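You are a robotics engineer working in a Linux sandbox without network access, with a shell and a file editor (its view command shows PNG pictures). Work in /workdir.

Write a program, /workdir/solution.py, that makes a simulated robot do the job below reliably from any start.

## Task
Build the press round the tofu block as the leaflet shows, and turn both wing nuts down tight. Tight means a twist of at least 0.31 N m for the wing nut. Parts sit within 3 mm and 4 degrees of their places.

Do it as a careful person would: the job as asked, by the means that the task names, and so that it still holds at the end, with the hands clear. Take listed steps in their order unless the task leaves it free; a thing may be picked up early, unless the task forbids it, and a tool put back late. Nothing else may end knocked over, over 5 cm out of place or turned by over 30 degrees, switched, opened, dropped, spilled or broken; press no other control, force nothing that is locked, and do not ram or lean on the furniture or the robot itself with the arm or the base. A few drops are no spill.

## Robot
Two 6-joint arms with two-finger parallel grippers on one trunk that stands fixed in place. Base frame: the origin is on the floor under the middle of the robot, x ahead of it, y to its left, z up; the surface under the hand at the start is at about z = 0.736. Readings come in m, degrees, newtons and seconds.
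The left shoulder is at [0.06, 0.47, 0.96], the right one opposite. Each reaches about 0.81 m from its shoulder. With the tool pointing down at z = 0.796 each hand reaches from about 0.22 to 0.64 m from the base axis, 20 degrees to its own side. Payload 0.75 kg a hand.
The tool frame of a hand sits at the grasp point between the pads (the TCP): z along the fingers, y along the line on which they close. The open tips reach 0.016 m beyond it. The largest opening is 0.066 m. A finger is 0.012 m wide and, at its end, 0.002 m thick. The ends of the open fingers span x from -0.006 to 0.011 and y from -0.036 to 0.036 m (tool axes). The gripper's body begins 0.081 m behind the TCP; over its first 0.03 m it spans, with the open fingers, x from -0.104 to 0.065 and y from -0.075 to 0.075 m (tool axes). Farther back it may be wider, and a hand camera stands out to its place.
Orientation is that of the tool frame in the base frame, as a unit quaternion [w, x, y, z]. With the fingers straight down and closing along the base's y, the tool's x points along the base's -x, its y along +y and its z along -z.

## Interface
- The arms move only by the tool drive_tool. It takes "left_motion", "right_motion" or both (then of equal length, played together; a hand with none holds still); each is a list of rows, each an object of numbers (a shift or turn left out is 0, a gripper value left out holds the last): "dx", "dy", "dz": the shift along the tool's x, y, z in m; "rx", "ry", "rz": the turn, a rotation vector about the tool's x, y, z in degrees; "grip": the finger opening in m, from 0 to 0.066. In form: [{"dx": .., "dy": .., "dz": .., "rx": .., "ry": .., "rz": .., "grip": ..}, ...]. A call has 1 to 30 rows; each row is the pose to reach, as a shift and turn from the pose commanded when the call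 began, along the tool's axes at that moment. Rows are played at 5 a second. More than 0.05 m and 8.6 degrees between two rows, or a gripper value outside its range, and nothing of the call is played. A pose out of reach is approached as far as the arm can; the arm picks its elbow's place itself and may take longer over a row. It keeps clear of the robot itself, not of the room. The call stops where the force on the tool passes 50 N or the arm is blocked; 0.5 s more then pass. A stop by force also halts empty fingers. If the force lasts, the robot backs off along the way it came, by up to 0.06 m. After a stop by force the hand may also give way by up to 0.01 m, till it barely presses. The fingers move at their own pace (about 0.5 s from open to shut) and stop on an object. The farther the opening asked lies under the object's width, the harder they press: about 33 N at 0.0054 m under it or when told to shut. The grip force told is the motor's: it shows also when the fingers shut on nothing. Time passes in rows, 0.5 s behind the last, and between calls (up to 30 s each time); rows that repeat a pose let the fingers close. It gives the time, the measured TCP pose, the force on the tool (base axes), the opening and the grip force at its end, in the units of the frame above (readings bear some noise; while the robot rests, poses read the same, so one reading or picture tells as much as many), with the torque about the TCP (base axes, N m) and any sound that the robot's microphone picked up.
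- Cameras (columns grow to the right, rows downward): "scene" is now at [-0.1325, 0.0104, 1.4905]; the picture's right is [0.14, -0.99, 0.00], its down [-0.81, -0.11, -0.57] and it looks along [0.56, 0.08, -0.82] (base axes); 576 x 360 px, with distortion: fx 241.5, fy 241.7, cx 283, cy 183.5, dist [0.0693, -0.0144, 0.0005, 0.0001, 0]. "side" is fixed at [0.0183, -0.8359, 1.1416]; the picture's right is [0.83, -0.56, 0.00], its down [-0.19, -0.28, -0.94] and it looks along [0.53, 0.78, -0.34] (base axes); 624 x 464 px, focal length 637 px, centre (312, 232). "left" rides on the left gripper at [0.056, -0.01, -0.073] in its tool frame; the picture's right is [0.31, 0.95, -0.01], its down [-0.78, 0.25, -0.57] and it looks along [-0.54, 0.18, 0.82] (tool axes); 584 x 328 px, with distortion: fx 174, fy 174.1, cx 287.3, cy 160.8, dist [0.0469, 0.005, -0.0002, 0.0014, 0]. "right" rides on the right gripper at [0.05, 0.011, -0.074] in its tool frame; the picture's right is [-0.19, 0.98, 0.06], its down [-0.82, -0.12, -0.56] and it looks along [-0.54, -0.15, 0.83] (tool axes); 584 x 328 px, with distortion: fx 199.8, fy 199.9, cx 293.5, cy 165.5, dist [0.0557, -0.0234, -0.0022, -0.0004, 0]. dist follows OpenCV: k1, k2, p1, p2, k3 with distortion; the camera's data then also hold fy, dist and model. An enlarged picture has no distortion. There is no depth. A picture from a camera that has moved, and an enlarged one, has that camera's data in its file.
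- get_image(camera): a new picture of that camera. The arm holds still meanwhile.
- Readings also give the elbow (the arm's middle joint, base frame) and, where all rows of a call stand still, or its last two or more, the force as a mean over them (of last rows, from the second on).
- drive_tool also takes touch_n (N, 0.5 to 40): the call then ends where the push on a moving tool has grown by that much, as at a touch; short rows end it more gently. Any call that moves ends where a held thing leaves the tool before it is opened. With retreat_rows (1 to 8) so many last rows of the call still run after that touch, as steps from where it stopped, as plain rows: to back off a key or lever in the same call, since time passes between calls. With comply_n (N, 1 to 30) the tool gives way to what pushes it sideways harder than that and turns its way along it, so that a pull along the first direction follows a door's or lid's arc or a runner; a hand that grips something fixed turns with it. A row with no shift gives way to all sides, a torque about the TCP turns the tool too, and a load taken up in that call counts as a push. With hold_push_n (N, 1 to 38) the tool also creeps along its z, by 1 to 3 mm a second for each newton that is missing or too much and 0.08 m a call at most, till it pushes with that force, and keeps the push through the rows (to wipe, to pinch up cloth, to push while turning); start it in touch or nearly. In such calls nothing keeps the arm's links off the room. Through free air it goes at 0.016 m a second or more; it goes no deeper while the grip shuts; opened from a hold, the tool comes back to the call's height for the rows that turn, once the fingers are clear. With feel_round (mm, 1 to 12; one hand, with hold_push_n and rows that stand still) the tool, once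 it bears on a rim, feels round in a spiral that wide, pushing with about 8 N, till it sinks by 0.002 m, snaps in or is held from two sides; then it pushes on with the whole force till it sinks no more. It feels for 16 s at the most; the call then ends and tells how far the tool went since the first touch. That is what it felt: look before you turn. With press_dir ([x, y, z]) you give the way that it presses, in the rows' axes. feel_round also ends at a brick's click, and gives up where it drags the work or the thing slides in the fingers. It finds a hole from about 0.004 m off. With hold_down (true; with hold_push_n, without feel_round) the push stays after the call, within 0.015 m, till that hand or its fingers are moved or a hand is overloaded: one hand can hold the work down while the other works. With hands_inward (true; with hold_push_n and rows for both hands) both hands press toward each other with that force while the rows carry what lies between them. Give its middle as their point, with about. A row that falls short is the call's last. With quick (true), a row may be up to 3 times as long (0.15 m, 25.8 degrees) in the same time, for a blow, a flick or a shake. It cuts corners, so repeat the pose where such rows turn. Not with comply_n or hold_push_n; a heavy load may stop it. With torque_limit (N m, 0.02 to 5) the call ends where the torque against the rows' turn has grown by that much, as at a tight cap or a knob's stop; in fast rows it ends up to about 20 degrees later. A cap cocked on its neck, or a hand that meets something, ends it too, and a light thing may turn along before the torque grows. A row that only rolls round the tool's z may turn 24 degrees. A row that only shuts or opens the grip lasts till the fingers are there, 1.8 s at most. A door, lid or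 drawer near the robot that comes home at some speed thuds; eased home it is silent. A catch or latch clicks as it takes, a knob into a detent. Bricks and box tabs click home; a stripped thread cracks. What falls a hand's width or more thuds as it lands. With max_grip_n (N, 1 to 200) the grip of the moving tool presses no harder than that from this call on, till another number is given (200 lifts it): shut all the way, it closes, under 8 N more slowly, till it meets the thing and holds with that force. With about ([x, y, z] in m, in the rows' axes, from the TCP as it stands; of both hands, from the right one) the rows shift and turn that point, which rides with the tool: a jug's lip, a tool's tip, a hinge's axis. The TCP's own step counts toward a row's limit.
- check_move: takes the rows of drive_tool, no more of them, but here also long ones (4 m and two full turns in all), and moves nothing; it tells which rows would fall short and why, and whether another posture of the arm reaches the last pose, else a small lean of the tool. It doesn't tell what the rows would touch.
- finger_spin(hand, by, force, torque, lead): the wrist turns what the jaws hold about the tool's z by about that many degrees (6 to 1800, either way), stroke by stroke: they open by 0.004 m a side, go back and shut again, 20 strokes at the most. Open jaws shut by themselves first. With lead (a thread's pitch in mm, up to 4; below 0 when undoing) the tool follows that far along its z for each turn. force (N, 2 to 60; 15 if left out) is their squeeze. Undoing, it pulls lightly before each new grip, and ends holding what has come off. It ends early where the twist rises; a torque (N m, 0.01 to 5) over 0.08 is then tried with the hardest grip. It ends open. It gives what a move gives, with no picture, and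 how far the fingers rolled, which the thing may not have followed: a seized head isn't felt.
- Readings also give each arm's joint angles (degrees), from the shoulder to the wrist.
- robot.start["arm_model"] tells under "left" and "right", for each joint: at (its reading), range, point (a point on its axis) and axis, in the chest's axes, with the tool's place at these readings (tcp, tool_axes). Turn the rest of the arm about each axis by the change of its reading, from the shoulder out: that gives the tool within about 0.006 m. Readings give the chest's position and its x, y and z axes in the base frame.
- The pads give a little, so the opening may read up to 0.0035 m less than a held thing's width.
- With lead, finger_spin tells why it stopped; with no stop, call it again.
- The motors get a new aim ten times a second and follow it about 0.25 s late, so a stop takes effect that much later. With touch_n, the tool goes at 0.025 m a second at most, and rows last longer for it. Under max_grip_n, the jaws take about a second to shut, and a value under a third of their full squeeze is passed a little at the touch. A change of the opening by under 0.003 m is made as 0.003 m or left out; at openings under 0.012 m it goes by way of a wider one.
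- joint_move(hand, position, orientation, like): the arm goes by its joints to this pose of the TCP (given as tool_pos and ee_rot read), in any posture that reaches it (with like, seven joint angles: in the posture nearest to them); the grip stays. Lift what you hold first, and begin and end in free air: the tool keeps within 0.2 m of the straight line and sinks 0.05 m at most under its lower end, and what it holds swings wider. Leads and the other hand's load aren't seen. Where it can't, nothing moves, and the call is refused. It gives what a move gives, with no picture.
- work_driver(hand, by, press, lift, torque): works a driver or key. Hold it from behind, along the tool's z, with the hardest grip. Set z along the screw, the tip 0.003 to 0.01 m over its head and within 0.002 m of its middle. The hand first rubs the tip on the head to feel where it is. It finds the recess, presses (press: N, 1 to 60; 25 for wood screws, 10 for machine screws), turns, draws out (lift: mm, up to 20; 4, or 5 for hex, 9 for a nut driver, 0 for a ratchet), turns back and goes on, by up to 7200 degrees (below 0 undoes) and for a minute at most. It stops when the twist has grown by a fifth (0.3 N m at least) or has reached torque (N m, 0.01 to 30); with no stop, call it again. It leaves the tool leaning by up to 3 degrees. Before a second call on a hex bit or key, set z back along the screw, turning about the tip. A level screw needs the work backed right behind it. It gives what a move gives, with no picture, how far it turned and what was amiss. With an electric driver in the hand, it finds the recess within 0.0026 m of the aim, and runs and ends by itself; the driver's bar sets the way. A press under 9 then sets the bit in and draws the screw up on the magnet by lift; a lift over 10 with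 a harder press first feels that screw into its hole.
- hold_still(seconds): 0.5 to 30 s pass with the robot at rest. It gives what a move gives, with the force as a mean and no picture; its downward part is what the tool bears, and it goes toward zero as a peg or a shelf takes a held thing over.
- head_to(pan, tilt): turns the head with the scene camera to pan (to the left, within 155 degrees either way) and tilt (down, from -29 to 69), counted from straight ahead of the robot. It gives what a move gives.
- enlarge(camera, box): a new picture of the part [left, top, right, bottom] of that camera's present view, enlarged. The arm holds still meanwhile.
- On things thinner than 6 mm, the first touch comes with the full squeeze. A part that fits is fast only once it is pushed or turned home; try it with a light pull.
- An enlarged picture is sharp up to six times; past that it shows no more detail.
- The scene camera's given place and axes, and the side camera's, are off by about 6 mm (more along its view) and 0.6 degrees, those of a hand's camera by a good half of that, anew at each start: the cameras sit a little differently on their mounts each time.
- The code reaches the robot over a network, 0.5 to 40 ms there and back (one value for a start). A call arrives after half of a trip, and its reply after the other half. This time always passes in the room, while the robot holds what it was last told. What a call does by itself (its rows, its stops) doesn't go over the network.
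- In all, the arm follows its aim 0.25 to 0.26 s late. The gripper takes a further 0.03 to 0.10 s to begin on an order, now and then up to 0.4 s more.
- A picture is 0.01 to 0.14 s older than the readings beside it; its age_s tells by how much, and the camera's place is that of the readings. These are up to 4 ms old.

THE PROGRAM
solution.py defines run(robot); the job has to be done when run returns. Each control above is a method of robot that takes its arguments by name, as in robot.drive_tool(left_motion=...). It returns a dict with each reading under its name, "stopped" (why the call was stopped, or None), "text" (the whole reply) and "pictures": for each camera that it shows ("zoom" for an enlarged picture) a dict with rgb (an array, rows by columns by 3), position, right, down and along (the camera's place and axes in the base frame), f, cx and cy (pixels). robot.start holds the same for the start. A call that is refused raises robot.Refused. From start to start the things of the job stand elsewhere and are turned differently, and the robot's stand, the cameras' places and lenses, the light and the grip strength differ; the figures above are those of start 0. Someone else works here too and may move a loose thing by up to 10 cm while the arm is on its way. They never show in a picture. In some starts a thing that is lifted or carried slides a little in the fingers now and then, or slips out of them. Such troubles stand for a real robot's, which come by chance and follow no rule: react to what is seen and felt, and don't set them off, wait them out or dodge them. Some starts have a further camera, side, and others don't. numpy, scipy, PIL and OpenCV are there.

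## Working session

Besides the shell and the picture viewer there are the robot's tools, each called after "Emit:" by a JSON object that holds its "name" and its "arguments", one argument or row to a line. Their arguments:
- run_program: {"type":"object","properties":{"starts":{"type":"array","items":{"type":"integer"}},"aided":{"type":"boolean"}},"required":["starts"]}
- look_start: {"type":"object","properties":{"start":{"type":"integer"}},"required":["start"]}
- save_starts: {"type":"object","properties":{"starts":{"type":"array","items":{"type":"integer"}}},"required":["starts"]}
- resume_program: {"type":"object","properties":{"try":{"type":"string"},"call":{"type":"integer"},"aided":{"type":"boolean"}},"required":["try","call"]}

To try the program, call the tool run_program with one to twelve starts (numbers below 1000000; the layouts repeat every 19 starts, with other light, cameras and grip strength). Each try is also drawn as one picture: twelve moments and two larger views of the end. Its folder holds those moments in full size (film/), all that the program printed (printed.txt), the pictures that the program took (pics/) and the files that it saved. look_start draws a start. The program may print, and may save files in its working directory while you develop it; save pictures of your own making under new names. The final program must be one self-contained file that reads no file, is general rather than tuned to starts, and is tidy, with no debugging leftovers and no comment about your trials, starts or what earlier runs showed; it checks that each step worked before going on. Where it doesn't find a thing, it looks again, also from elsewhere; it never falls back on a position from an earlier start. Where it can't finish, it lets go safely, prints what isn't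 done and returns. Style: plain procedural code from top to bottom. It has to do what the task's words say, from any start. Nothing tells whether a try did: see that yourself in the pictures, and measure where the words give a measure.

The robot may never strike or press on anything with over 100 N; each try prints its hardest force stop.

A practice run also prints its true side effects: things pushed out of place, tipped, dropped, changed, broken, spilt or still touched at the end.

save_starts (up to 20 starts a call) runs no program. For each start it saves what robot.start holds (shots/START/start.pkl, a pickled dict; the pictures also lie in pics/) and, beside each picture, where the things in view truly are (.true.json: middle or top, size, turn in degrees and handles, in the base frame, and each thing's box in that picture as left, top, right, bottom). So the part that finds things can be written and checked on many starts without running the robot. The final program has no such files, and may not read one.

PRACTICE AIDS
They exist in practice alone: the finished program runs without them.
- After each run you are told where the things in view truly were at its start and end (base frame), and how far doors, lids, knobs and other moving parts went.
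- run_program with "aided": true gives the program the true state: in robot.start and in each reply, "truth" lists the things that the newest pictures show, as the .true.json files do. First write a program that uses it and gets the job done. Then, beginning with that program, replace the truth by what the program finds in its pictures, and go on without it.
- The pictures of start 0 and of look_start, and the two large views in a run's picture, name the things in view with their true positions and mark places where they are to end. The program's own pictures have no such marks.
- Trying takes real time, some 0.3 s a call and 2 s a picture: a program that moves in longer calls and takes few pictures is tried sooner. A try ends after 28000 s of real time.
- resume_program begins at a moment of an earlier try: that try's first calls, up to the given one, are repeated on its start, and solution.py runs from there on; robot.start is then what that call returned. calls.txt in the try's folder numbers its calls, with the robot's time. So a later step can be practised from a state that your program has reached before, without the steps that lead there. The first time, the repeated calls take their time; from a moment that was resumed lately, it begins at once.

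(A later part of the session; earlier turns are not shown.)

```bash
cd /workdir && cat src/h_plan.py
```

```text
# ---------------------------------------------------------------- choosing grips and ways

# Ways to pinch a part, in mm: turns of the closing line, width, places along and across that line, heights of the
# fingertips, top of the faces.
PINCHES = {"tofu": [([0], 50, 0, (0, 10, 20, 32, 44), (12, 15, 22), 38)],
           "dish": [([90], 3, 71, (0, 12, 24), (6, 7.5), 12), ([0], 3, 39, (0, 28, 56), (6, 7.5), 12)],
           "narrow side": [([0], 12, 0, (0, 20, 40, 52), (7, 11), 20), ([90], 11.25, 79.4, (0,), (12.5, 14), 20)],
           "wide end": [([0], 12, 0, (0, 10, 20, 47), (26, 32), 40)],
           "wide side": [([0], 12, 0, (0, 20, 40, 52), (25, 30, 32), 40)],
           "narrow end": [([0], 12, 0, (0, 10, 20, 47), (7, 11), 20)],
           "plate": [([0], 24, 0, (0, 14, 27), (17, 22, 25), 33)],
           "bar": [([0], 28, 0, (0, 20, 45, 80, 108), (5, 9, 12), 18)],
           "collar": [(range(0, 180, 15), 21, 0, (0,), (4, 6), 10)],
           "nut": [([-20, 0, 20], 16, 0, (0,), (4, 6), 10), ([90], WING_SPAN, 0, (0,), (9,), 20),
                   ([0], WING, 0, (15, 17), (11,), 19)]}
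# Ways to pinch a part that has fallen over, from any side: closing line, width, and x, y and z of the middle.
FALLEN_PINCHES = {"tofu": [(Y, 50, (0,), 0, (20,)), (Z, 40, (0,), 10, (20,))],
                  "narrow side": [(X, 11.25, (79.4,), 0, (15, 16.5)), (Y, 12, (0, 40), 0, (4, 10)),
                                  (Z, 20, (0, 40), 0, (10,))],
                  "wide end": [(X, 11.25, (47.4,), 0, (3.5, 5, 35, 36.5)), (Y, 12, (0, 20), 0, (10, 30)),
                               (Z, 40, (0, 20), 0, (20,))],
                  "wide side": [(X, 11.25, (79.4,), 0, (3.5, 5, 35, 36.5)), (Y, 12, (0, 40), 0, (10, 30)),
                                (Z, 40, (0, 40), 0, (20,))],
                  "narrow end": [(Y, 12, (20,), 0, (10,)), (Z, 20, (18,), 0, (10,))],
                  "plate": [(Y, 55, (0, 20), 0, (6,)), (Y, 24, (0, 20), 0, (23,)), (Z, 12, (0, 20), 19, (6,))],
                  "bar": [(Y, 28, (0, 45), 0, (9,)), (Z, 18, (0, 45), 5, (9,))],
                  "collar": [(X, 21, (0,), 0, (5,)), (Z, 10, (0,), 0, (5,))],
                  "nut": [(X, WING_SPAN, (0,), 0, (11.5, 14))]}
# By how many degrees a part may lean when it is let go, and still come to stand.
RIGHTING = {"tofu": 46, "narrow side": 12, "wide end": 7, "wide side": 7, "narrow end": 12, "plate": 55, "bar": 50,
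            "collar": 50, "nut": 38}
TILTS, LEANS = (0, 12, 24, 34, 42, 48), (0, 7, 15, 22, 29, 36, 42)
SAFE_OFFSET = {"tofu": 12, "plate": 25}
FINGERTIP = np.r_[2.7, 0, TIP] * MM


def both_signs(values):
    return sorted({sign * value for value in values for sign in (-1, 1)})


def combinations(*choices):
    return np.array(list(itertools.product(*choices)), float).T


def pinch_poses(tips, spin, tilt, lean, flip):
    """Tool poses with the fingertips at these points, tilted about the closing line and leaning across it."""
    poses = np.tile(np.eye(4), (len(spin), 1, 1))
    poses[:, :3, :3] = (Rotation.from_euler("ZYX", np.c_[spin, 180 + tilt, lean] * DEG)
                        * Rotation.from_rotvec(np.outer(flip * DEG, Z))).as_matrix()
    poses[:, :3, 3] = tips
    return poses @ shift(-FINGERTIP)


def fallen(part):
    return part["pose"][2, 2] < 0.9


def slant_costs(tools, most=52):
    slant = np.arccos(np.clip(-tools[..., 2, 2], -1, 1)) / DEG
    return np.where(slant < most, 0.3 * (slant / 45) ** 2 + 2 * ramp(slant, 40, 52) ** 2, np.inf)


def upright_grips(part, spins, width, aside, places, heights, top):
    """Grips from above on a standing part. A board that is pinched askew settles square."""
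    kind, size, safe = part["kind"], part["shape"]["size"], SAFE_OFFSET.get(part["kind"], 45)
    side, place, tilt, lean, spin, height, flip = combinations(
        *(both_signs(values) for values in ((aside,), places, TILTS, LEANS if len(places) > 1 else (0,))),
        spins, heights, (0, 180))
    tips = Rotation.from_rotvec(np.outer(spin * DEG, Z)).apply(np.c_[place, side, height]) * size
    depth = top - height - width / 2 * abs(np.tan(lean * DEG)) * np.cos(tilt * DEG) + 5 * abs(np.sin(tilt * DEG))
    cost = (0.6 * (tilt / 45) ** 2 + (lean / 10) ** 2 + np.minimum((place / safe) ** 2, 1.5)
            + 0.05 * (height - heights[0]) + np.where(depth > 1, 6 * ramp(depth, 6, 1) ** 2, np.inf))
    balanced = (abs(place) < 1.2 * safe) & (kind != "dish") & ((lean == 0) | (kind != "tofu"))
    coaxial = shift(X * FINGERTIP * (width == WING_SPAN))
    return dict(pose=pinch_poses(tips, spin, tilt, lean, flip) @ coaxial,
                settled=pinch_poses(tips, spin, tilt, lean * (width not in (BOARD, WING)), flip) @ coaxial,
                placing=(tilt == 0) & (width == WING_SPAN) if kind == "nut" else balanced & (abs(lean) < 10),
                balanced=balanced, width=np.full(len(cost), width * size), depth=depth * size, cost=cost)


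def fallen_grips(part, line, width, places, aside, heights):
    size = part["shape"]["size"]
    *middle, tilt, lean, beyond, flip = combinations(
        both_signs(places), both_signs([aside]), heights, range(0, 360, 5), [0] if line[0] else both_signs(LEANS[::2]),
        (0, 2, 4), (0, 180))
    poses = turn(np.cross(Y, line) * 90 * DEG) @ pinch_poses(0, 0 * tilt, tilt, lean, flip)
    poses[:, :3, 3] += (np.transpose(middle) + poses[:, :3, 2] * (beyond - width * abs(lean) / 120)[:, None]) * size
    cost = slant_costs(part["pose"] @ poses) + 0.1 * (4 - beyond) + abs(middle[0]) / 150 + (lean / 12) ** 2
    return dict(pose=poses, settled=poses, placing=cost < 0, balanced=lean == 0, width=np.full(len(cost), width * size),
                depth=np.full(len(cost), 0.01), cost=cost)


def grips_on(cell, part):
    """Poses of the tool in the part's frame, with their widths and costs. One that has failed before costs more."""
    pinches, maker = (FALLEN_PINCHES, fallen_grips) if fallen(part) else (PINCHES, upright_grips)
    families = [maker(part, *pinch) for pinch in pinches[part["kind"]]]
    grips = {name: np.concatenate([family[name] for family in families]) for name in families[0]}
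    return ranked(grips, sum(0.6 * (abs(grips["pose"] - pose).max((1, 2)) < 0.05)
                             for kind, pose in cell["failed grips"] if kind == part["kind"]))


def subset(grips, which):
    return {name: values[which] for name, values in grips.items()}


def ranked(grips, extra):
    """The grips with that much more cost, the cheapest first and without those that can't be."""
    costs = grips["cost"] + extra
    return subset(dict(grips, cost=costs), np.argsort(costs)[:np.isfinite(costs).sum()])


def obstacles(cell, *but):
    """What a hand has to keep clear of. Guards keep it well off the tofu's top and out from under the bar."""
    guards = [dict(shape=cell["shapes"][part["kind"] + " guard"], pose=part["pose"])
              for part in cell["built"] if part["kind"] in ("tofu", "bar") and not among(part, but)]
    return [body for body in cell["parts"] + cell["fixtures"] if not among(body, but)] + guards


def reach_costs(arm, poses):
    joints = joints_for(arm, poses)
    costs = (ramp(joints[..., 2], 55 * DEG, 26 * DEG) ** 2 + ramp(joints[..., 4], 35 * DEG, 14 * DEG) ** 2
             + ramp(abs(joints[..., 5]), 150 * DEG, 168 * DEG) + 0.5 * ramp(joints[..., 1], 66 * DEG, 69 * DEG))
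    return np.where(within_limits(joints), costs, np.inf)


def room_costs(arm, poses, openings, bodies, wanted):
    """What it costs that the hand has less than the wanted room; room under the fingertips counts threefold."""
    rooms = np.zeros(len(poses))
    for opening in np.unique(openings):
        own = poses[openings == opening]
        shape = gripper_shape(min(opening, OPEN), arm["mount"][:3, 3])
        room = gaps(shape, own, bodies, wanted)
        tight = (room > 0) & (room < wanted)
        room[tight] = np.minimum(3 * room[tight], gaps(shape, shift(Z * 4 * MM) @ own[tight], bodies, wanted))
        rooms[openings == opening] = np.minimum(room, 3 * (lowest(shape, own) - TABLE))
    return np.where(rooms > 0, 4 * ramp(rooms, wanted, 0) ** 2, np.inf)


def hand_costs(arm, poses, openings, bodies, wanted, hover=HOVER):
    """How hard it is for the arm to come down to these poses with the wanted room round its hand; inf if it can't."""
    costs = np.maximum(reach_costs(arm, poses), reach_costs(arm, shift(Z * hover) @ poses))
    reached = np.isfinite(costs)
    costs[reached] += room_costs(arm, poses[reached], np.broadcast_to(openings, costs.shape)[reached], bodies, wanted)
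    return costs


def openings_for(widths):
    return np.clip(widths + np.c_[[26, 16, 8]] * MM, 0.013, OPEN)


def pick_options(cell, arm, part, grips):
    """The grips by which the arm can take the part, each with its opening, the best first."""
    bodies = obstacles(cell, part) if part["kind"] == "dish" else obstacles(cell)
    openings = openings_for(grips["width"])
    costs = np.array([hand_costs(arm, part["pose"] @ grips["pose"], opening, bodies, 7 * MM) for opening in openings])
    return ranked(dict(grips, opening=np.choose(costs.argmin(0), openings)), costs.min(0))


def place_costs(cell, arm, part, aims, tools, widths):
    """For each aim (a pose for the part, and how far above it must hover) and grip, how hard it is to get there."""
    return np.array([hand_costs(arm, aim["pose"] @ tools, widths + 4 * MM, obstacles(cell, part), 5 * MM, aim["hover"])
                     for aim in aims])


def placing_grips(cell, arm, part, aims, grips):
    """The grips by which the arm can put the part in, the best first. It may swing a little between the fingers."""
    grips = subset(grips, grips["placing"])
    tools, firsts, same = np.unique(grips["settled"], axis=0, return_index=True, return_inverse=True)
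    costs = [place_costs(cell, arm, part, aims, tools @ turn(Y * swing * DEG, FINGERTIP), grips["width"][firsts]).min(0)
             for swing in (0, -3, 3)]
    return ranked(grips, (costs[0] + np.isinf(costs[1:]).sum(0))[same.ravel()])


def rest_options(arm, part, tools, widths, slant=52):
    """Ways to leave the part on the table, and what each costs with each grip. Under 10, it comes to stand.

    A narrow end that lies flat can only be stood up by way of its end; what is upside down is first tipped over.
    """
    kind, shares = part["kind"], np.linspace(0, 1, 5)
    rests = [(0, RIGHTING[kind] * share + over, 1.5 * share ** 2)
             for share in shares for over in {0, -180 * (kind in REVERSIBLE)}]
    rests += [(90, 0, 10)] * (kind == "narrow end") + [(0, 90, 20), (0, 125, 30), (0, 140, 30)]
    pitch, roll, cost = np.r_[rests, np.multiply(rests, [-1, -1, 1])].T
    poses = lying_poses(part["shape"], np.c_[np.zeros((len(cost), 4)), pitch, roll] * DEG)
    costs = [slant_costs(pose @ tools, slant) + room_costs(arm, pose @ tools, widths + 0.01, [], 7 * MM)
             for pose in poses]
    return poses, cost[:, None] + costs


def righting_grips(arm, part, grips):
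    """The grips that bring a fallen part nearest to standing, the best first."""
    grips = subset(grips, grips["balanced"])
    costs = rest_options(arm, part, grips["pose"], grips["width"])[1].min(0)
    costs -= (costs + room_costs(arm, part["pose"] @ grips["pose"], grips["width"] + 0.01, [part], MM)).min(initial=99)
    return ranked(grips, np.where(costs < 6, costs.clip(0), np.inf))


def free_motions(cell, group, keep_clear=()):
    """Motions over the table that would leave these parts at a free spot."""
    origin = group[0]["pose"][:3, 3]
    places = np.mgrid[0.28:0.66:0.025, -0.55:0.56:0.025, 0:1].reshape(3, -1).T + Z * origin[2]
    turns = [turn(Z * yaw * DEG, origin) for yaw in range(-90, 91, 15)]
    places = places[np.linalg.norm(places - origin, axis=1) < (0.75 if group[0]["kind"] == "nut" else 0.3)]
    motions = np.array([shift(place - origin) @ yaw for place in places for yaw in turns])
    for part in group:
        spots = motions @ part["pose"]
        far = (spots[:, 0, :3] @ part["shape"]["corners"].T).max(1) + spots[:, 0, 3]
        room = gaps(part["shape"], spots, obstacles(cell, *group) + list(keep_clear))
        motions = motions[(far < 0.68) & (room > 0.02)]
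    return motions


def slide_track(origin, motions):
    """The motions on the way to these, for a slide in which the origin goes straight."""
    start = shift(origin)
    return np.array([[twist(whole * share, origin) for share in np.linspace(0, 1, 9)[1:]]
                     for whole in (difference(start, motion @ start) for motion in motions)]).reshape(-1, 8, 4, 4)


def staging_plan(cell, group, motions, onward):
    """The best way to give the parts one of these motions by the last of them; onward is what each motion costs."""
    best, part = dict(cost=np.inf), group[-1]
    origin, others = group[0]["pose"][:3, 3], obstacles(cell, *group)
    shifts = (motions @ np.r_[origin, 1])[:, :3] - origin
    costs = onward + 3 * np.linalg.norm(shifts, axis=1) + 0.5 * (1 - motions[:, 0, 0])
    good = np.argsort(costs)[:600]
    tracks, costs = slide_track(origin, motions[good]) @ part["pose"], costs[good]
    room = gaps(part["shape"], tracks.reshape(-1, 4, 4), others).reshape(-1, 8)
    slides = room.min(1, initial=1) > min(8 * MM, gaps(part["shape"], [part["pose"]], others)[0])
    for arm in cell["arms"] if len(good) else []:
        options = pick_options(cell, arm, part, grips_on(cell, part))
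        for grip in (subset(options, number) for number in range(min(len(options["cost"]), 80))):
            tools = tracks @ [between(grip["pose"], grip["settled"], share) for share in np.linspace(0, 1, 9)[1:]]
            totals = grip["cost"] + costs + np.where(slides, 0, 0.7 if grip["balanced"] else np.inf)
            few = np.argsort(totals + reach_costs(arm, tools[:, -1]))[:8]
            if totals[few].min() < best["cost"]:
                on_way = hand_costs(arm, tools[few].reshape(-1, 4, 4), grip["opening"], others, 7 * MM).reshape(-1, 8)
                sliding_too = slides[few] & (on_way.max(1) < on_way[:, -1] + 1 + grip["cost"])
                totals = grip["cost"] + costs[few] + np.where(
                    sliding_too, on_way.max(1), on_way[:, -1] + (0.7 if grip["balanced"] else np.inf))
                if totals.min() < best["cost"]:
                    best = dict(cost=totals.min(), arm=arm, part=part, grip=grip, group=group,
                                slide=sliding_too[totals.argmin()], tools=tools[few[totals.argmin()]],
                                spot=tracks[few[totals.argmin()], -1])
    return best


def with_dish(cell, part):
    """The part, and its dish if it lies on one."""
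    return [part] + [dish for dish in parts_of(cell, "dish")
                     if part["kind"] == "tofu" and length(centre_of(dish) - centre_of(part)) < 0.04]


def retake_costs(arm, part, grips, motions, others):
    """For each motion of the part, how hard it would be afterwards to take it by the best of these grips."""
    result = np.full(len(motions), np.inf)
    for number in range(min(len(grips["cost"]), 12)):
        tool, openings = part["pose"] @ grips["pose"][number], openings_for(grips["width"][number])[:, 0]
        cost = grips["cost"][number] + room_costs(arm, np.array([tool] * 3), openings, [part], 7 * MM).min()
        open_yet = result > cost + reach_costs(arm, motions @ tool) + 0.3
        result[open_yet] = np.minimum(result[open_yet],
                                      cost + hand_costs(arm, motions[open_yet] @ tool, openings[0], others, 0.015))
    return result


def plan_transfer(cell, part, aims):
    """How to take the part: to one of its aims or to stand it up, or first to a spot where it can be gripped better."""
    group, grips = with_dish(cell, part), grips_on(cell, part)
    placings = [(arm, righting_grips(arm, part, grips) if fallen(part) else placing_grips(cell, arm, part, aims, grips))
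                for arm in cell["arms"]]
    plans = [dict(cost=np.inf)]
    for arm, placing in placings:
        options = pick_options(cell, arm, part, placing)
        plans += [dict(cost=cost, arm=arm, part=part, grip=subset(options, 0)) for cost in options["cost"][:1]]
    detour = 2 if part["kind"] == "tofu" else 1.2
    if cheapest(plans)["cost"] > detour:
        motions = free_motions(cell, group)
        onward = [retake_costs(arm, part, placing, motions, obstacles(cell, *group)) for arm, placing in placings]
        plans.append(staging_plan(cell, group, motions, detour + np.min(onward, 0)))
        if cheapest(plans)["cost"] > 8:
            above = motions @ shift(part["pose"][:3, 3] + Z * HOVER) @ turn(Y * np.pi)
            onward = np.min([reach_costs(arm, above) for arm in cell["arms"]], 0)
            onward[np.linalg.norm((above - part["pose"])[:, :2, 3], axis=1) < 0.05] = np.inf
            plans.append(staging_plan(cell, group, motions, 8 + onward))
            plans += [drag_plan(cell, hard) for hard in group if hard["kind"] != "tofu"]
    return cheapest(plans)


def touch_poses(arm, spot, beyond=0):
    """Tool poses, reaching out from the shoulder, in which the shut fingers lie on that spot and so many mm beyond."""
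    bearing = np.arctan2(*(spot - arm["shoulder"])[1::-1]) / DEG
    spin, tilt, flip = combinations(bearing + np.r_[-25, 0, 25], (10, 18, 25, 32, 39, 45, 52, 58), (0, 180))
    poses = pinch_poses(spot, spin, -tilt, 0 * tilt, flip) @ shift(Z * beyond * MM)
    poses[:, :3, 3] += poses[:, :3, 0] * np.where(poses[:, 2:3, 0] > 0, 5 + 0.37 * beyond, -5 - 0.2 * beyond) * MM
    return poses


def drag_plan(cell, part):
    """How to draw a part nearer without tipping it, with the shut fingers laid over a far edge of its top."""
    plans, others, shape = [], obstacles(cell, part), part["shape"]
    normals = unit(shape["face1"] + shape["face2"]) @ part["pose"][:3, :3].T
    edges = carry_points(part["pose"], shape["core"]) + shape["radius"][:, None] * normals
    feet = edges[edges[:, 2] < edges[:, 2].min() + MM]
    for arm in cell["arms"]:
        inward = unit((arm["shoulder"] - centre_of(part)) * [1, 1, 0])
        steadiness = ((feet @ inward).max() - edges @ inward) / (edges[:, 2] - feet[0, 2] + 2 * MM)
        merits = normals @ (Z - inward) * (shape["trust"] == 1) * ramp(steadiness, 0.3, 1.1)
        spots = edges[merits >= 0.93 * merits.max()]
        for spot, aside in itertools.product(spots[len(spots) // 28::len(spots) // 14 + 1], (-30, 0, 30)):
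            tools = touch_poses(arm, spot, 9)
            motion = shift(carry_points(turn(Z * aside * DEG), 0.06 * inward))
            costs = (hand_costs(arm, shift(Z * 6 * MM) @ tools, 0.0, others + [part], 4 * MM, 0.01)
                     + hand_costs(arm, motion @ tools, 0.0, others, 7 * MM, 0.015)) / 2
            costs += 9 + 3 * tools[:, 2, 2] + 0.3 * tools[:, 2, 0] + abs(aside) / 40
            costs += 4 * ramp(gaps(shape, [motion @ part["pose"]], others), 0.015, 0)
            plans.append(dict(cost=costs.min(), arm=arm, part=part, tool=tools[costs.argmin()], drag=motion))
    return cheapest(plans)


def cheapest(plans):
    return min(plans, key=lambda plan: plan["cost"], default=dict(cost=np.inf))


def raised(arm, joints, level):
    """The joints with the tool lifted to that height over the table, drawn in where the reach needs it."""
    pose = shift(Z * max(0, TABLE + level - true_pose(arm, joints)[2, 3])) @ arm_frames(arm, joints)[-1]
    wrist = carry_points(pose, -HAND * Z) - arm["shoulder"]
    excess = max(0, length(wrist[:2]) - np.sqrt(0.601 ** 2 - wrist[2] ** 2))
    return np.clip(solve_joints(arm, shift(-unit(wrist * [1, 1, 0]) * excess) @ pose), LOWEST, HIGHEST)


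def clear_path(cell, arm, goal):
    """The lowest way to these joints on which the hand and its load keep clear of everything."""
    hand = gripper_shape(max(arm["opening"], arm["grip"]), arm["mount"][:3, 3])
    loads = [(hand, np.eye(4))] + ([(arm["held"]["shape"], arm["hold"])] if arm["held"] else [])
    bodies = obstacles(cell, arm["held"])
    for level in np.arange(0.03, 0.31, 0.03):
        path = [raised(arm, arm["joints"], level), raised(arm, goal, level), goal]
        poses = np.array([true_pose(arm, joints) for joints in np.linspace(path[0], path[1], 30)])
        if all(min(gaps(shape, poses @ hold, bodies).min(), lowest(shape, poses @ hold).min() - TABLE) > 0.014
               for shape, hold in loads):
            break
    return path


def travel(cell, arm, goal):
    follow(cell, [(arm, clear_path(cell, arm, goal))], 0.02 if arm["held"] else 0.03)
    forget_error(arm, LOCAL)


def parked_joints(arm):
    return solve_joints(arm, shift((0.26, 0.62 * np.sign(arm["shoulder"][1]), TABLE + 0.28)) @ turn(Y * np.pi))


def park(cell, *but):
    """Takes the arms out of the head's view and out of each other's way. If one is barred, the other goes first."""
    for arm in cell["arms"]:
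        if not among(arm, but) and length(arm["joints"] - parked_joints(arm)) > 10 * DEG:
            try:
                travel(cell, arm, parked_joints(arm))
            except Failed:
                park(cell, *but, arm)
                travel(cell, arm, parked_joints(arm))
```

```bash
cd /workdir && cat src/i_steps.py; sed -n 160,285p src/k_build.py
```

```text
# ---------------------------------------------------------------- taking a part and setting it down

def grip_force(cell, part):
    """The tofu is held gently, and a little harder after each grip on it that failed."""
    failures = sum(kind == "tofu" for kind, _ in cell["failed grips"])
    return min(9 + 1.5 * failures, 12) if part["kind"] == "tofu" else 200


def part_ends(part):
    return np.array([-X, X]) * 0.8 * part["shape"]["corners"][:, 0].max()


def load_ends(arm):
    return carry_points(arm["hold"], part_ends(arm["held"]))


def see_load(cell, arm, factor=1):
    """Sees how the load sits in the fingers now; factor widens the search. Tells whether it was seen.

    How far off a small part is hardly shows, so it is taken to slide mainly along the fingers.
    """
    part, tool = arm["held"], hand_pose(arm)
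    if part["kind"] == "tofu":
        part["shape"] = finished(tofu_shape(np.clip(arm["opening"] / cell["size"], 40, 50)), cell["size"])
    part["pose"] = tool @ arm["hold"]
    sideways = 1.5 * MM if part["shape"]["span"] > 0.03 else 0.25 * MM * factor
    spread = factor * np.r_[sideways, 0.5 * MM, 1.5 * MM, 1 * DEG, 2.5 * DEG, 0.7 * DEG]
    seen = arm["opening"] > 1.5 * MM and look(cell, arm, part, spread, tool[:3, :3], carry_points(tool, Z * 0.012))
    arm["hold"] = inverse(hand_pose(arm)) @ part["pose"]
    return seen


def look_at_lying(cell, arm, part):
    """Sees where a part lies. Its turn doesn't show if it is round, and is then left as it was."""
    before, shape = dict(part), part["shape"]
    spread, axes = np.r_[3 * MM, 3 * MM, 0, 0, 0, 3 * DEG], part["pose"][:3, :3]
    if axes[2, 2] < 1 - 1e-9:
        spread = np.r_[1, 1, 1, 1 / shape["top"], 1 / shape["span"], 1 / shape["span"]] * 1.5 * MM
    if not look(cell, arm, part, spread, axes):
        raise Failed(f"the {part['kind']} is not where it was")
    if part["kind"] == "collar":
        part["pose"] = part["pose"] @ turn(Z * yaw_of(inverse(part["pose"]) @ before["pose"]))
    if length(centre_of(part) - centre_of(before)) > 0.01:
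        raise Failed(f"the {part['kind']} has been moved")


def close_round(cell, arm, part, grip, force):
    """Comes down from above the part and shuts the fingers on it."""
    goal, tips = part["pose"] @ grip["pose"], FINGERTIP + np.array([-Y, Y]) * grip["opening"] / 2
    for tolerance in (2.8 * MM, 4 * MM):
        line_up(cell, arm, shift(Z * min(grip["depth"] + 8 * MM, HOVER - 3 * MM)) @ goal, tips, 1.5 * MM)
        step_to(cell, arm, shift(Z * 5 * MM) @ goal, tips)
        sink(cell, arm, goal, tips, 1.2 * MM)
        centre(cell, arm, goal, tips, 1.2 * MM, 0.5)
        miss = difference(hand_pose(arm), goal)
        if length(miss[:3]) < tolerance:
            break
    else:
        raise Failed(f"the fingers did not get round the {part['kind']}")
    set_grip(cell, arm, 0, force)
    print('   pick miss', miss / U6, 'opening', arm["opening"] / MM, 'of', grip["width"] / MM)
    if arm["opening"] < 0.8 * grip["width"] - 4 * MM:
        raise Failed(f"the fingers missed the {part['kind']}")
    arm.update(held=part, hold=inverse(hand_pose(arm)) @ part["pose"], taken_from=part["pose"])


def take_hold(cell, arm, part, grip, force):
    park(cell, arm)
    arm["grip"], cell["last grips"] = grip["opening"], [(part, grip["pose"])]
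    travel(cell, arm, joints_for(arm, shift(Z * HOVER) @ part["pose"] @ grip["pose"]))
    look_at_lying(cell, arm, part)
    if not len(pick_options(cell, arm, part, subset(grip, None))["cost"]):
        raise Failed(f"the {part['kind']} has shifted")
    close_round(cell, arm, part, grip, force)


def check_load(cell, arm, factor=1):
    """Looks at the load, and fails if it has slid so far that the fingers barely have it."""
    if not see_load(cell, arm, factor):
        raise Failed(f"the {arm['held']['kind']} is not seen in the fingers")
    if carry_points(arm["taken_from"] @ inverse(arm["hold"]), FINGERTIP)[2] > arm["shallowest"]:
        raise Failed(f"the {arm['held']['kind']} has slid in the fingers")


def pick_up(cell, arm, part, grip):
    take_hold(cell, arm, part, grip, grip_force(cell, part))
    arm["hold"] = inverse(grip["settled"]) @ grip["pose"] @ arm["hold"]
    arm["shallowest"] = carry_points(part["pose"] @ grip["pose"], FINGERTIP)[2] + 0.5 * grip["depth"] + 2 * MM
    rise(cell, arm)
    forget_error(arm, LOCAL, 3)
    check_load(cell, arm, 2)


def let_go(cell, arm, hover=HOVER):
    """Stops pressing, opens the fingers as far as there is room, and draws them off along their faces."""
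    part, pose = arm["held"], hand_pose(arm)
    slack = np.minimum(arm["command"], arm["joints"] + leads(arm, arm["joints"]).mean(0))
    play(cell, [(arm, [np.where(np.arange(6) == 1, slack, arm["command"])])])
    if part:
        part.update(pose=pose @ arm["hold"], shape=cell["shapes"].get(part["kind"], part["shape"]))
    openings = np.clip(arm["opening"] + np.r_[9, 26, 16, 12, 7] * MM, 0.013, OPEN)
    set_grip(cell, arm, openings[room_costs(arm, np.array([pose] * 5), openings, obstacles(cell), 0.012).argmin()])
    arm["held"] = None
    print('      opened', arm['opening'] / MM)
    move_straight(cell, arm, shift(hover * (Z - pose[2, 1] * pose[:3, 1])) @ pose, 5 * MM)
    forget_error(arm, LOCAL, 3)


def set_down(cell, arm, spot):
    travel(cell, arm, np.clip(joints_for(arm, shift(Z * HOVER) @ spot @ inverse(arm["hold"])), LOWEST, HIGHEST))
    see_load(cell, arm, 2)
    goal, ends = spot @ inverse(arm["hold"]), load_ends(arm)
    line_up(cell, arm, shift(Z * 8 * MM) @ goal, ends, 2 * MM)
    sink(cell, arm, goal, ends, 0)
    let_go(cell, arm)


def free_spot(cell, arm, near):
    """Where to leave the load near that pose, the tofu on its dish, and whether it comes to stand there."""
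    part, tool, best = arm["held"], inverse(arm["hold"]), (np.inf, arm["taken_from"], False)
    rests, extras = rest_options(arm, part, tool[None], np.array([arm["opening"]]), 65)
    for (extra, rest), yaw in itertools.product(sorted(zip(extras[:, 0], rests), key=lambda pair: pair[0]), (0, np.pi)):
        if extra + 2 < best[0]:
            part["pose"] = level_pose(np.r_[near[:2, 3], 0], yaw_of(near) + yaw) @ rest
            on_dish = [dish["pose"] @ level_pose(Z * (DISH_FLOOR * MM - TABLE), yaw) @ rest
                       for dish in parts_of(cell, "dish") if part["kind"] == "tofu"]
            spots = np.reshape(on_dish + list(free_motions(cell, [part]) @ part["pose"]), (-1, 4, 4))
            costs = extra + hand_costs(arm, spots @ tool, arm["opening"] + 0.01, obstacles(cell, part), 7 * MM)
            costs[1:] += 20 * len(on_dish)
            costs += np.linalg.norm((spots - near)[:, :2, ::3], axis=1) @ [0.3, 3] * (10 if near[2, 2] > 0.9 else 1)
            best = min([best] + [(cost, spot, extra < 10) for cost, spot in zip(costs, spots)], key=lambda one: one[0])
    print('   spot', best[0], best[2], (best[1][:3, 3] - Z * TABLE) / MM, Rotation.from_matrix(best[1][:3, :3]).as_euler('ZYX') / DEG)
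    return best[1:]


def put_away(cell, arm, near):
    part = arm["held"]
    spot, stands = free_spot(cell, arm, near)
    set_down(cell, arm, spot)
    if stands:
        spot = level_pose(np.r_[spot[:2, 3], lowest(part["shape"], spot)], yaw_of(spot))
    part["pose"] = shift((centre_of(part) - centre_of(dict(part, pose=spot))) * [1, 1, 0]) @ spot


def stage(cell, plan):
    """Slides or carries a part to another spot on the table."""
    arm, part, grip, spot = plan["arm"], plan["part"], plan["grip"], plan["spot"]
    if plan["slide"]:
        take_hold(cell, arm, part, grip, min(grip_force(cell, part), 20))
        part.setdefault("home", part["pose"])
        offsets = [inverse(part["pose"]) @ other["pose"] for other in plan["group"]]
        follow(cell, [(arm, joints_for(arm, shift(Z * MM) @ plan["tools"]))], 6 * MM, False)
        let_go(cell, arm)
        slide = twist(difference(spot, part["pose"]) * [1, 1, 0, 0, 0, 1], spot[:3, 3])
        set_poses(plan["group"], slide @ spot @ offsets)
    else:
        pick_up(cell, arm, part, grip)
        put_away(cell, arm, spot)
    review(cell)


def press_on(cell, arm, part, tool):
    """Presses the shut fingertips on the part, in that pose of the tool."""
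    park(cell, arm)
    arm["grip"], touch = 0.0, inverse(part["pose"]) @ tool
    cell["last grips"] = [(part, touch)]
    travel(cell, arm, joints_for(arm, shift(Z * 0.015) @ tool))
    look_at_lying(cell, arm, part)
    goal = part["pose"] @ touch
    line_up(cell, arm, shift(Z * 7 * MM) @ goal, [FINGERTIP], 1.5 * MM)
    sink(cell, arm, goal, [FINGERTIP], -2 * MM)
    step_to(cell, arm, hand_pose(arm), [FINGERTIP], False, 0.027 * length((goal[:3, 3] - arm["shoulder"])[:2]) ** 2)
    print('   pressing', difference(goal, hand_pose(arm)) / U6, cell['robot'].last[arm['side'] + '_contact_force'])


def drag(cell, plan):
    arm, part = plan["arm"], plan["part"]
    press_on(cell, arm, part, plan["tool"])
    path = straight_path(arm, plan["drag"] @ hand_pose(arm))
    follow(cell, [(arm, path + np.eye(6)[1] * 1.2 * DEG)], 4 * MM, False)
    part["pose"] = plan["drag"] @ part["pose"]
    rise(cell, arm)
    review(cell)

    settle(cell, arm, aim["place"])
    return True


def put_in(cell, arm, grip):
    part = arm["held"]
    aim = best_aim(cell, arm, grip["width"])
    stops = approach(cell, part["kind"], aim["place"])
    travel(cell, arm, joints_for(arm, shift(stops[0]) @ aim["pose"] @ inverse(arm["hold"])))
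    for _ in range(3 if part["kind"] == "nut" else 2):
        seat = bring_over(cell, arm, aim, stops[1:])
        if start_nut(cell, arm, aim) if part["kind"] == "nut" else seat_part(cell, arm, aim, seat):
            cell["built"].append(part)
            return
    raise Failed(f"the {part['kind']} does not go into its place")


def astray(cell, part, ends=1.0):
    """How far a built part is from its place, at that share of the way from its middle to its farther end."""
    seat, points = turned_like(place_pose(cell, part["place"]), part["pose"]), ends * part_ends(part)
    return np.linalg.norm(carry_points(part["pose"], points) - carry_points(seat, points), axis=1).max()


def unbuild(cell, part):
    """Counts the part and all that rests on it as not built. Tells whether that can be, which a nut on top forbids."""
    later = list(STEPS)[list(STEPS).index(part["kind"]) + 1:]
    on_top = [other for other in cell["built"] if other["kind"] in later
              and (part["kind"] != "collar" or other["place"][0] == part["place"][0])]
    free = all(other["kind"] != "nut" for other in on_top)
    cell["built"] = [other for other in cell["built"] if not (free and among(other, on_top + [part]))]
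    return free


def measure_press(cell):
    """Measures the press part by part. Gives the views by which it did."""
    views, press = [press_view(cell)], press_parts(cell)
    if not refit_press(cell, views):
        raise Failed("the press is not where it was")
    freedoms = [sliding(part, 0.7 * MM, 0.6 * DEG) for part in press if not covered(cell, part)]
    freedoms[0]["members"] += [part for part in press if covered(cell, part)]
    freedoms.append(freedom(frame_parts(cell), cell["base"]["pose"][:3, 3], [0.7 * MM, 0.7 * MM, 0, 0, 0, 0.3 * DEG]))
    fit(views, press, freedoms, loose_parts(cell))
    return views


def inspect(cell):
    """Measures the press with the arms away. A part that has left its place is looked for."""
    park(cell)
    views = measure_press(cell)
    for part in [part for part in cell["built"][::-1] if part["match"] < 0.8 and part["seen"] > 32
                 and not covered(cell, part)]:
        faint = part["match"] < 0.5 and part["kind"] != "nut"
        print('  DOUBT', part['kind'], part['match'], part['seen'])
        if not refit(cell, views, [part], 2 * MM, 1.5 * DEG) and faint and unbuild(cell, part):
            forget_part(cell, part)
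            raise Failed(f"the {part['kind']} has left its place")


def best_grip(cell, part, which):
    """The best plan for taking the part where it is by a grip with that property."""
    grips, plans = grips_on(cell, part), []
    for arm in cell["arms"]:
        options = pick_options(cell, arm, part, subset(grips, grips[which]))
        plans += [dict(cost=cost, arm=arm, grip=subset(options, 0)) for cost in options["cost"][:1]]
    return cheapest(plans)


def straighten(cell):
    """Measures the press, and sets right the lowest parts for as long as nothing holds them in their places.

    If the tofu has shifted under the upper boards, these are taken off again, once.
    """
    for lap in range(4):
        inspect(cell)
        print('  INSPECT', *['%s %.2f %s' % (p['kind'][::7], p['match'], (offset_from(p['pose'], place_pose(cell, p['place'])) / U6)[[0, 1, 5]]) for p in cell['built']])
        if 5 < len(cell["built"]) < 10 and astray(cell, cell["built"][0]) > 2.9 * MM and not cell["rebuilt"]:
            cell.update(rebuilt=True, built=cell["built"][:5])
            clear_press(cell)
        count = len(cell["built"])
        movable = cell["built"][:3 if count < 5 else int(count == 5)] + cell["built"][9:] * (count == 10)
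        strays = [part for part in movable if astray(cell, part) > TOLERANCES[part["kind"]] * (1 + 0.2 * lap)]
        plan = best_grip(cell, strays[0], "placing") if strays else dict(cost=np.inf)
        if not np.isfinite(plan["cost"]):
            return
        print('ADJUST', strays[0]['kind'], '%.1f' % plan['cost'], plan['arm']['side'], gd(plan['grip']))
        take_hold(cell, plan["arm"], strays[0], plan["grip"], grip_force(cell, strays[0]))
        settle(cell, plan["arm"], strays[0]["place"])


def clear_press(cell):
    """Takes off whatever lies on the press without being in a place, from the top down."""
    for part in sorted(loose_parts(cell), key=lambda part: -centre_of(part)[2]):
        if centre_of(part)[2] > TABLE + DECK * MM and gaps(part["shape"], [part["pose"]], press_parts(cell))[0] < 0.025:
            plan = best_grip(cell, part, "balanced")
            if not np.isfinite(plan["cost"]):
                raise Failed(f"the {part['kind']} can't be taken off the press")
            print('CLEAR', part['kind'], '%.1f' % plan['cost'], plan['arm']['side'], gd(plan['grip']))
            pick_up(cell, plan["arm"], part, plan["grip"])
            put_away(cell, plan["arm"], part["pose"])


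def build_in(cell, kind):
    clear_press(cell)
    straighten(cell)
    park(cell)
    cell["press view"] = press_view(cell)
    for _ in range(7):
        aims = aims_for(cell, kind)
        plan = cheapest(plan_transfer(cell, part, aims) for part in loose_parts(cell) if part["kind"] == kind)
        if not np.isfinite(plan["cost"]):
            raise Failed(f"no {kind} is found where a hand can take it")
        print('PLAN', plan['part']['kind'], '%.1f' % plan['cost'], plan['arm']['side'], gd(plan['grip']) if 'grip' in plan else 'DRAG', (plan['slide'], difference(plan['part']['pose'], plan['spot']) / U6) if 'spot' in plan else '')
        if "drag" in plan:
            drag(cell, plan)
        elif "spot" in plan:
            stage(cell, plan)
        elif fallen(plan["part"]):
            stage(cell, dict(plan, spot=plan["part"]["pose"], slide=False))
        else:
            pick_up(cell, plan["arm"], plan["part"], plan["grip"])
            put_in(cell, plan["arm"], plan["grip"])
            return
    raise Failed(f"the {kind} could not be brought within reach")
```

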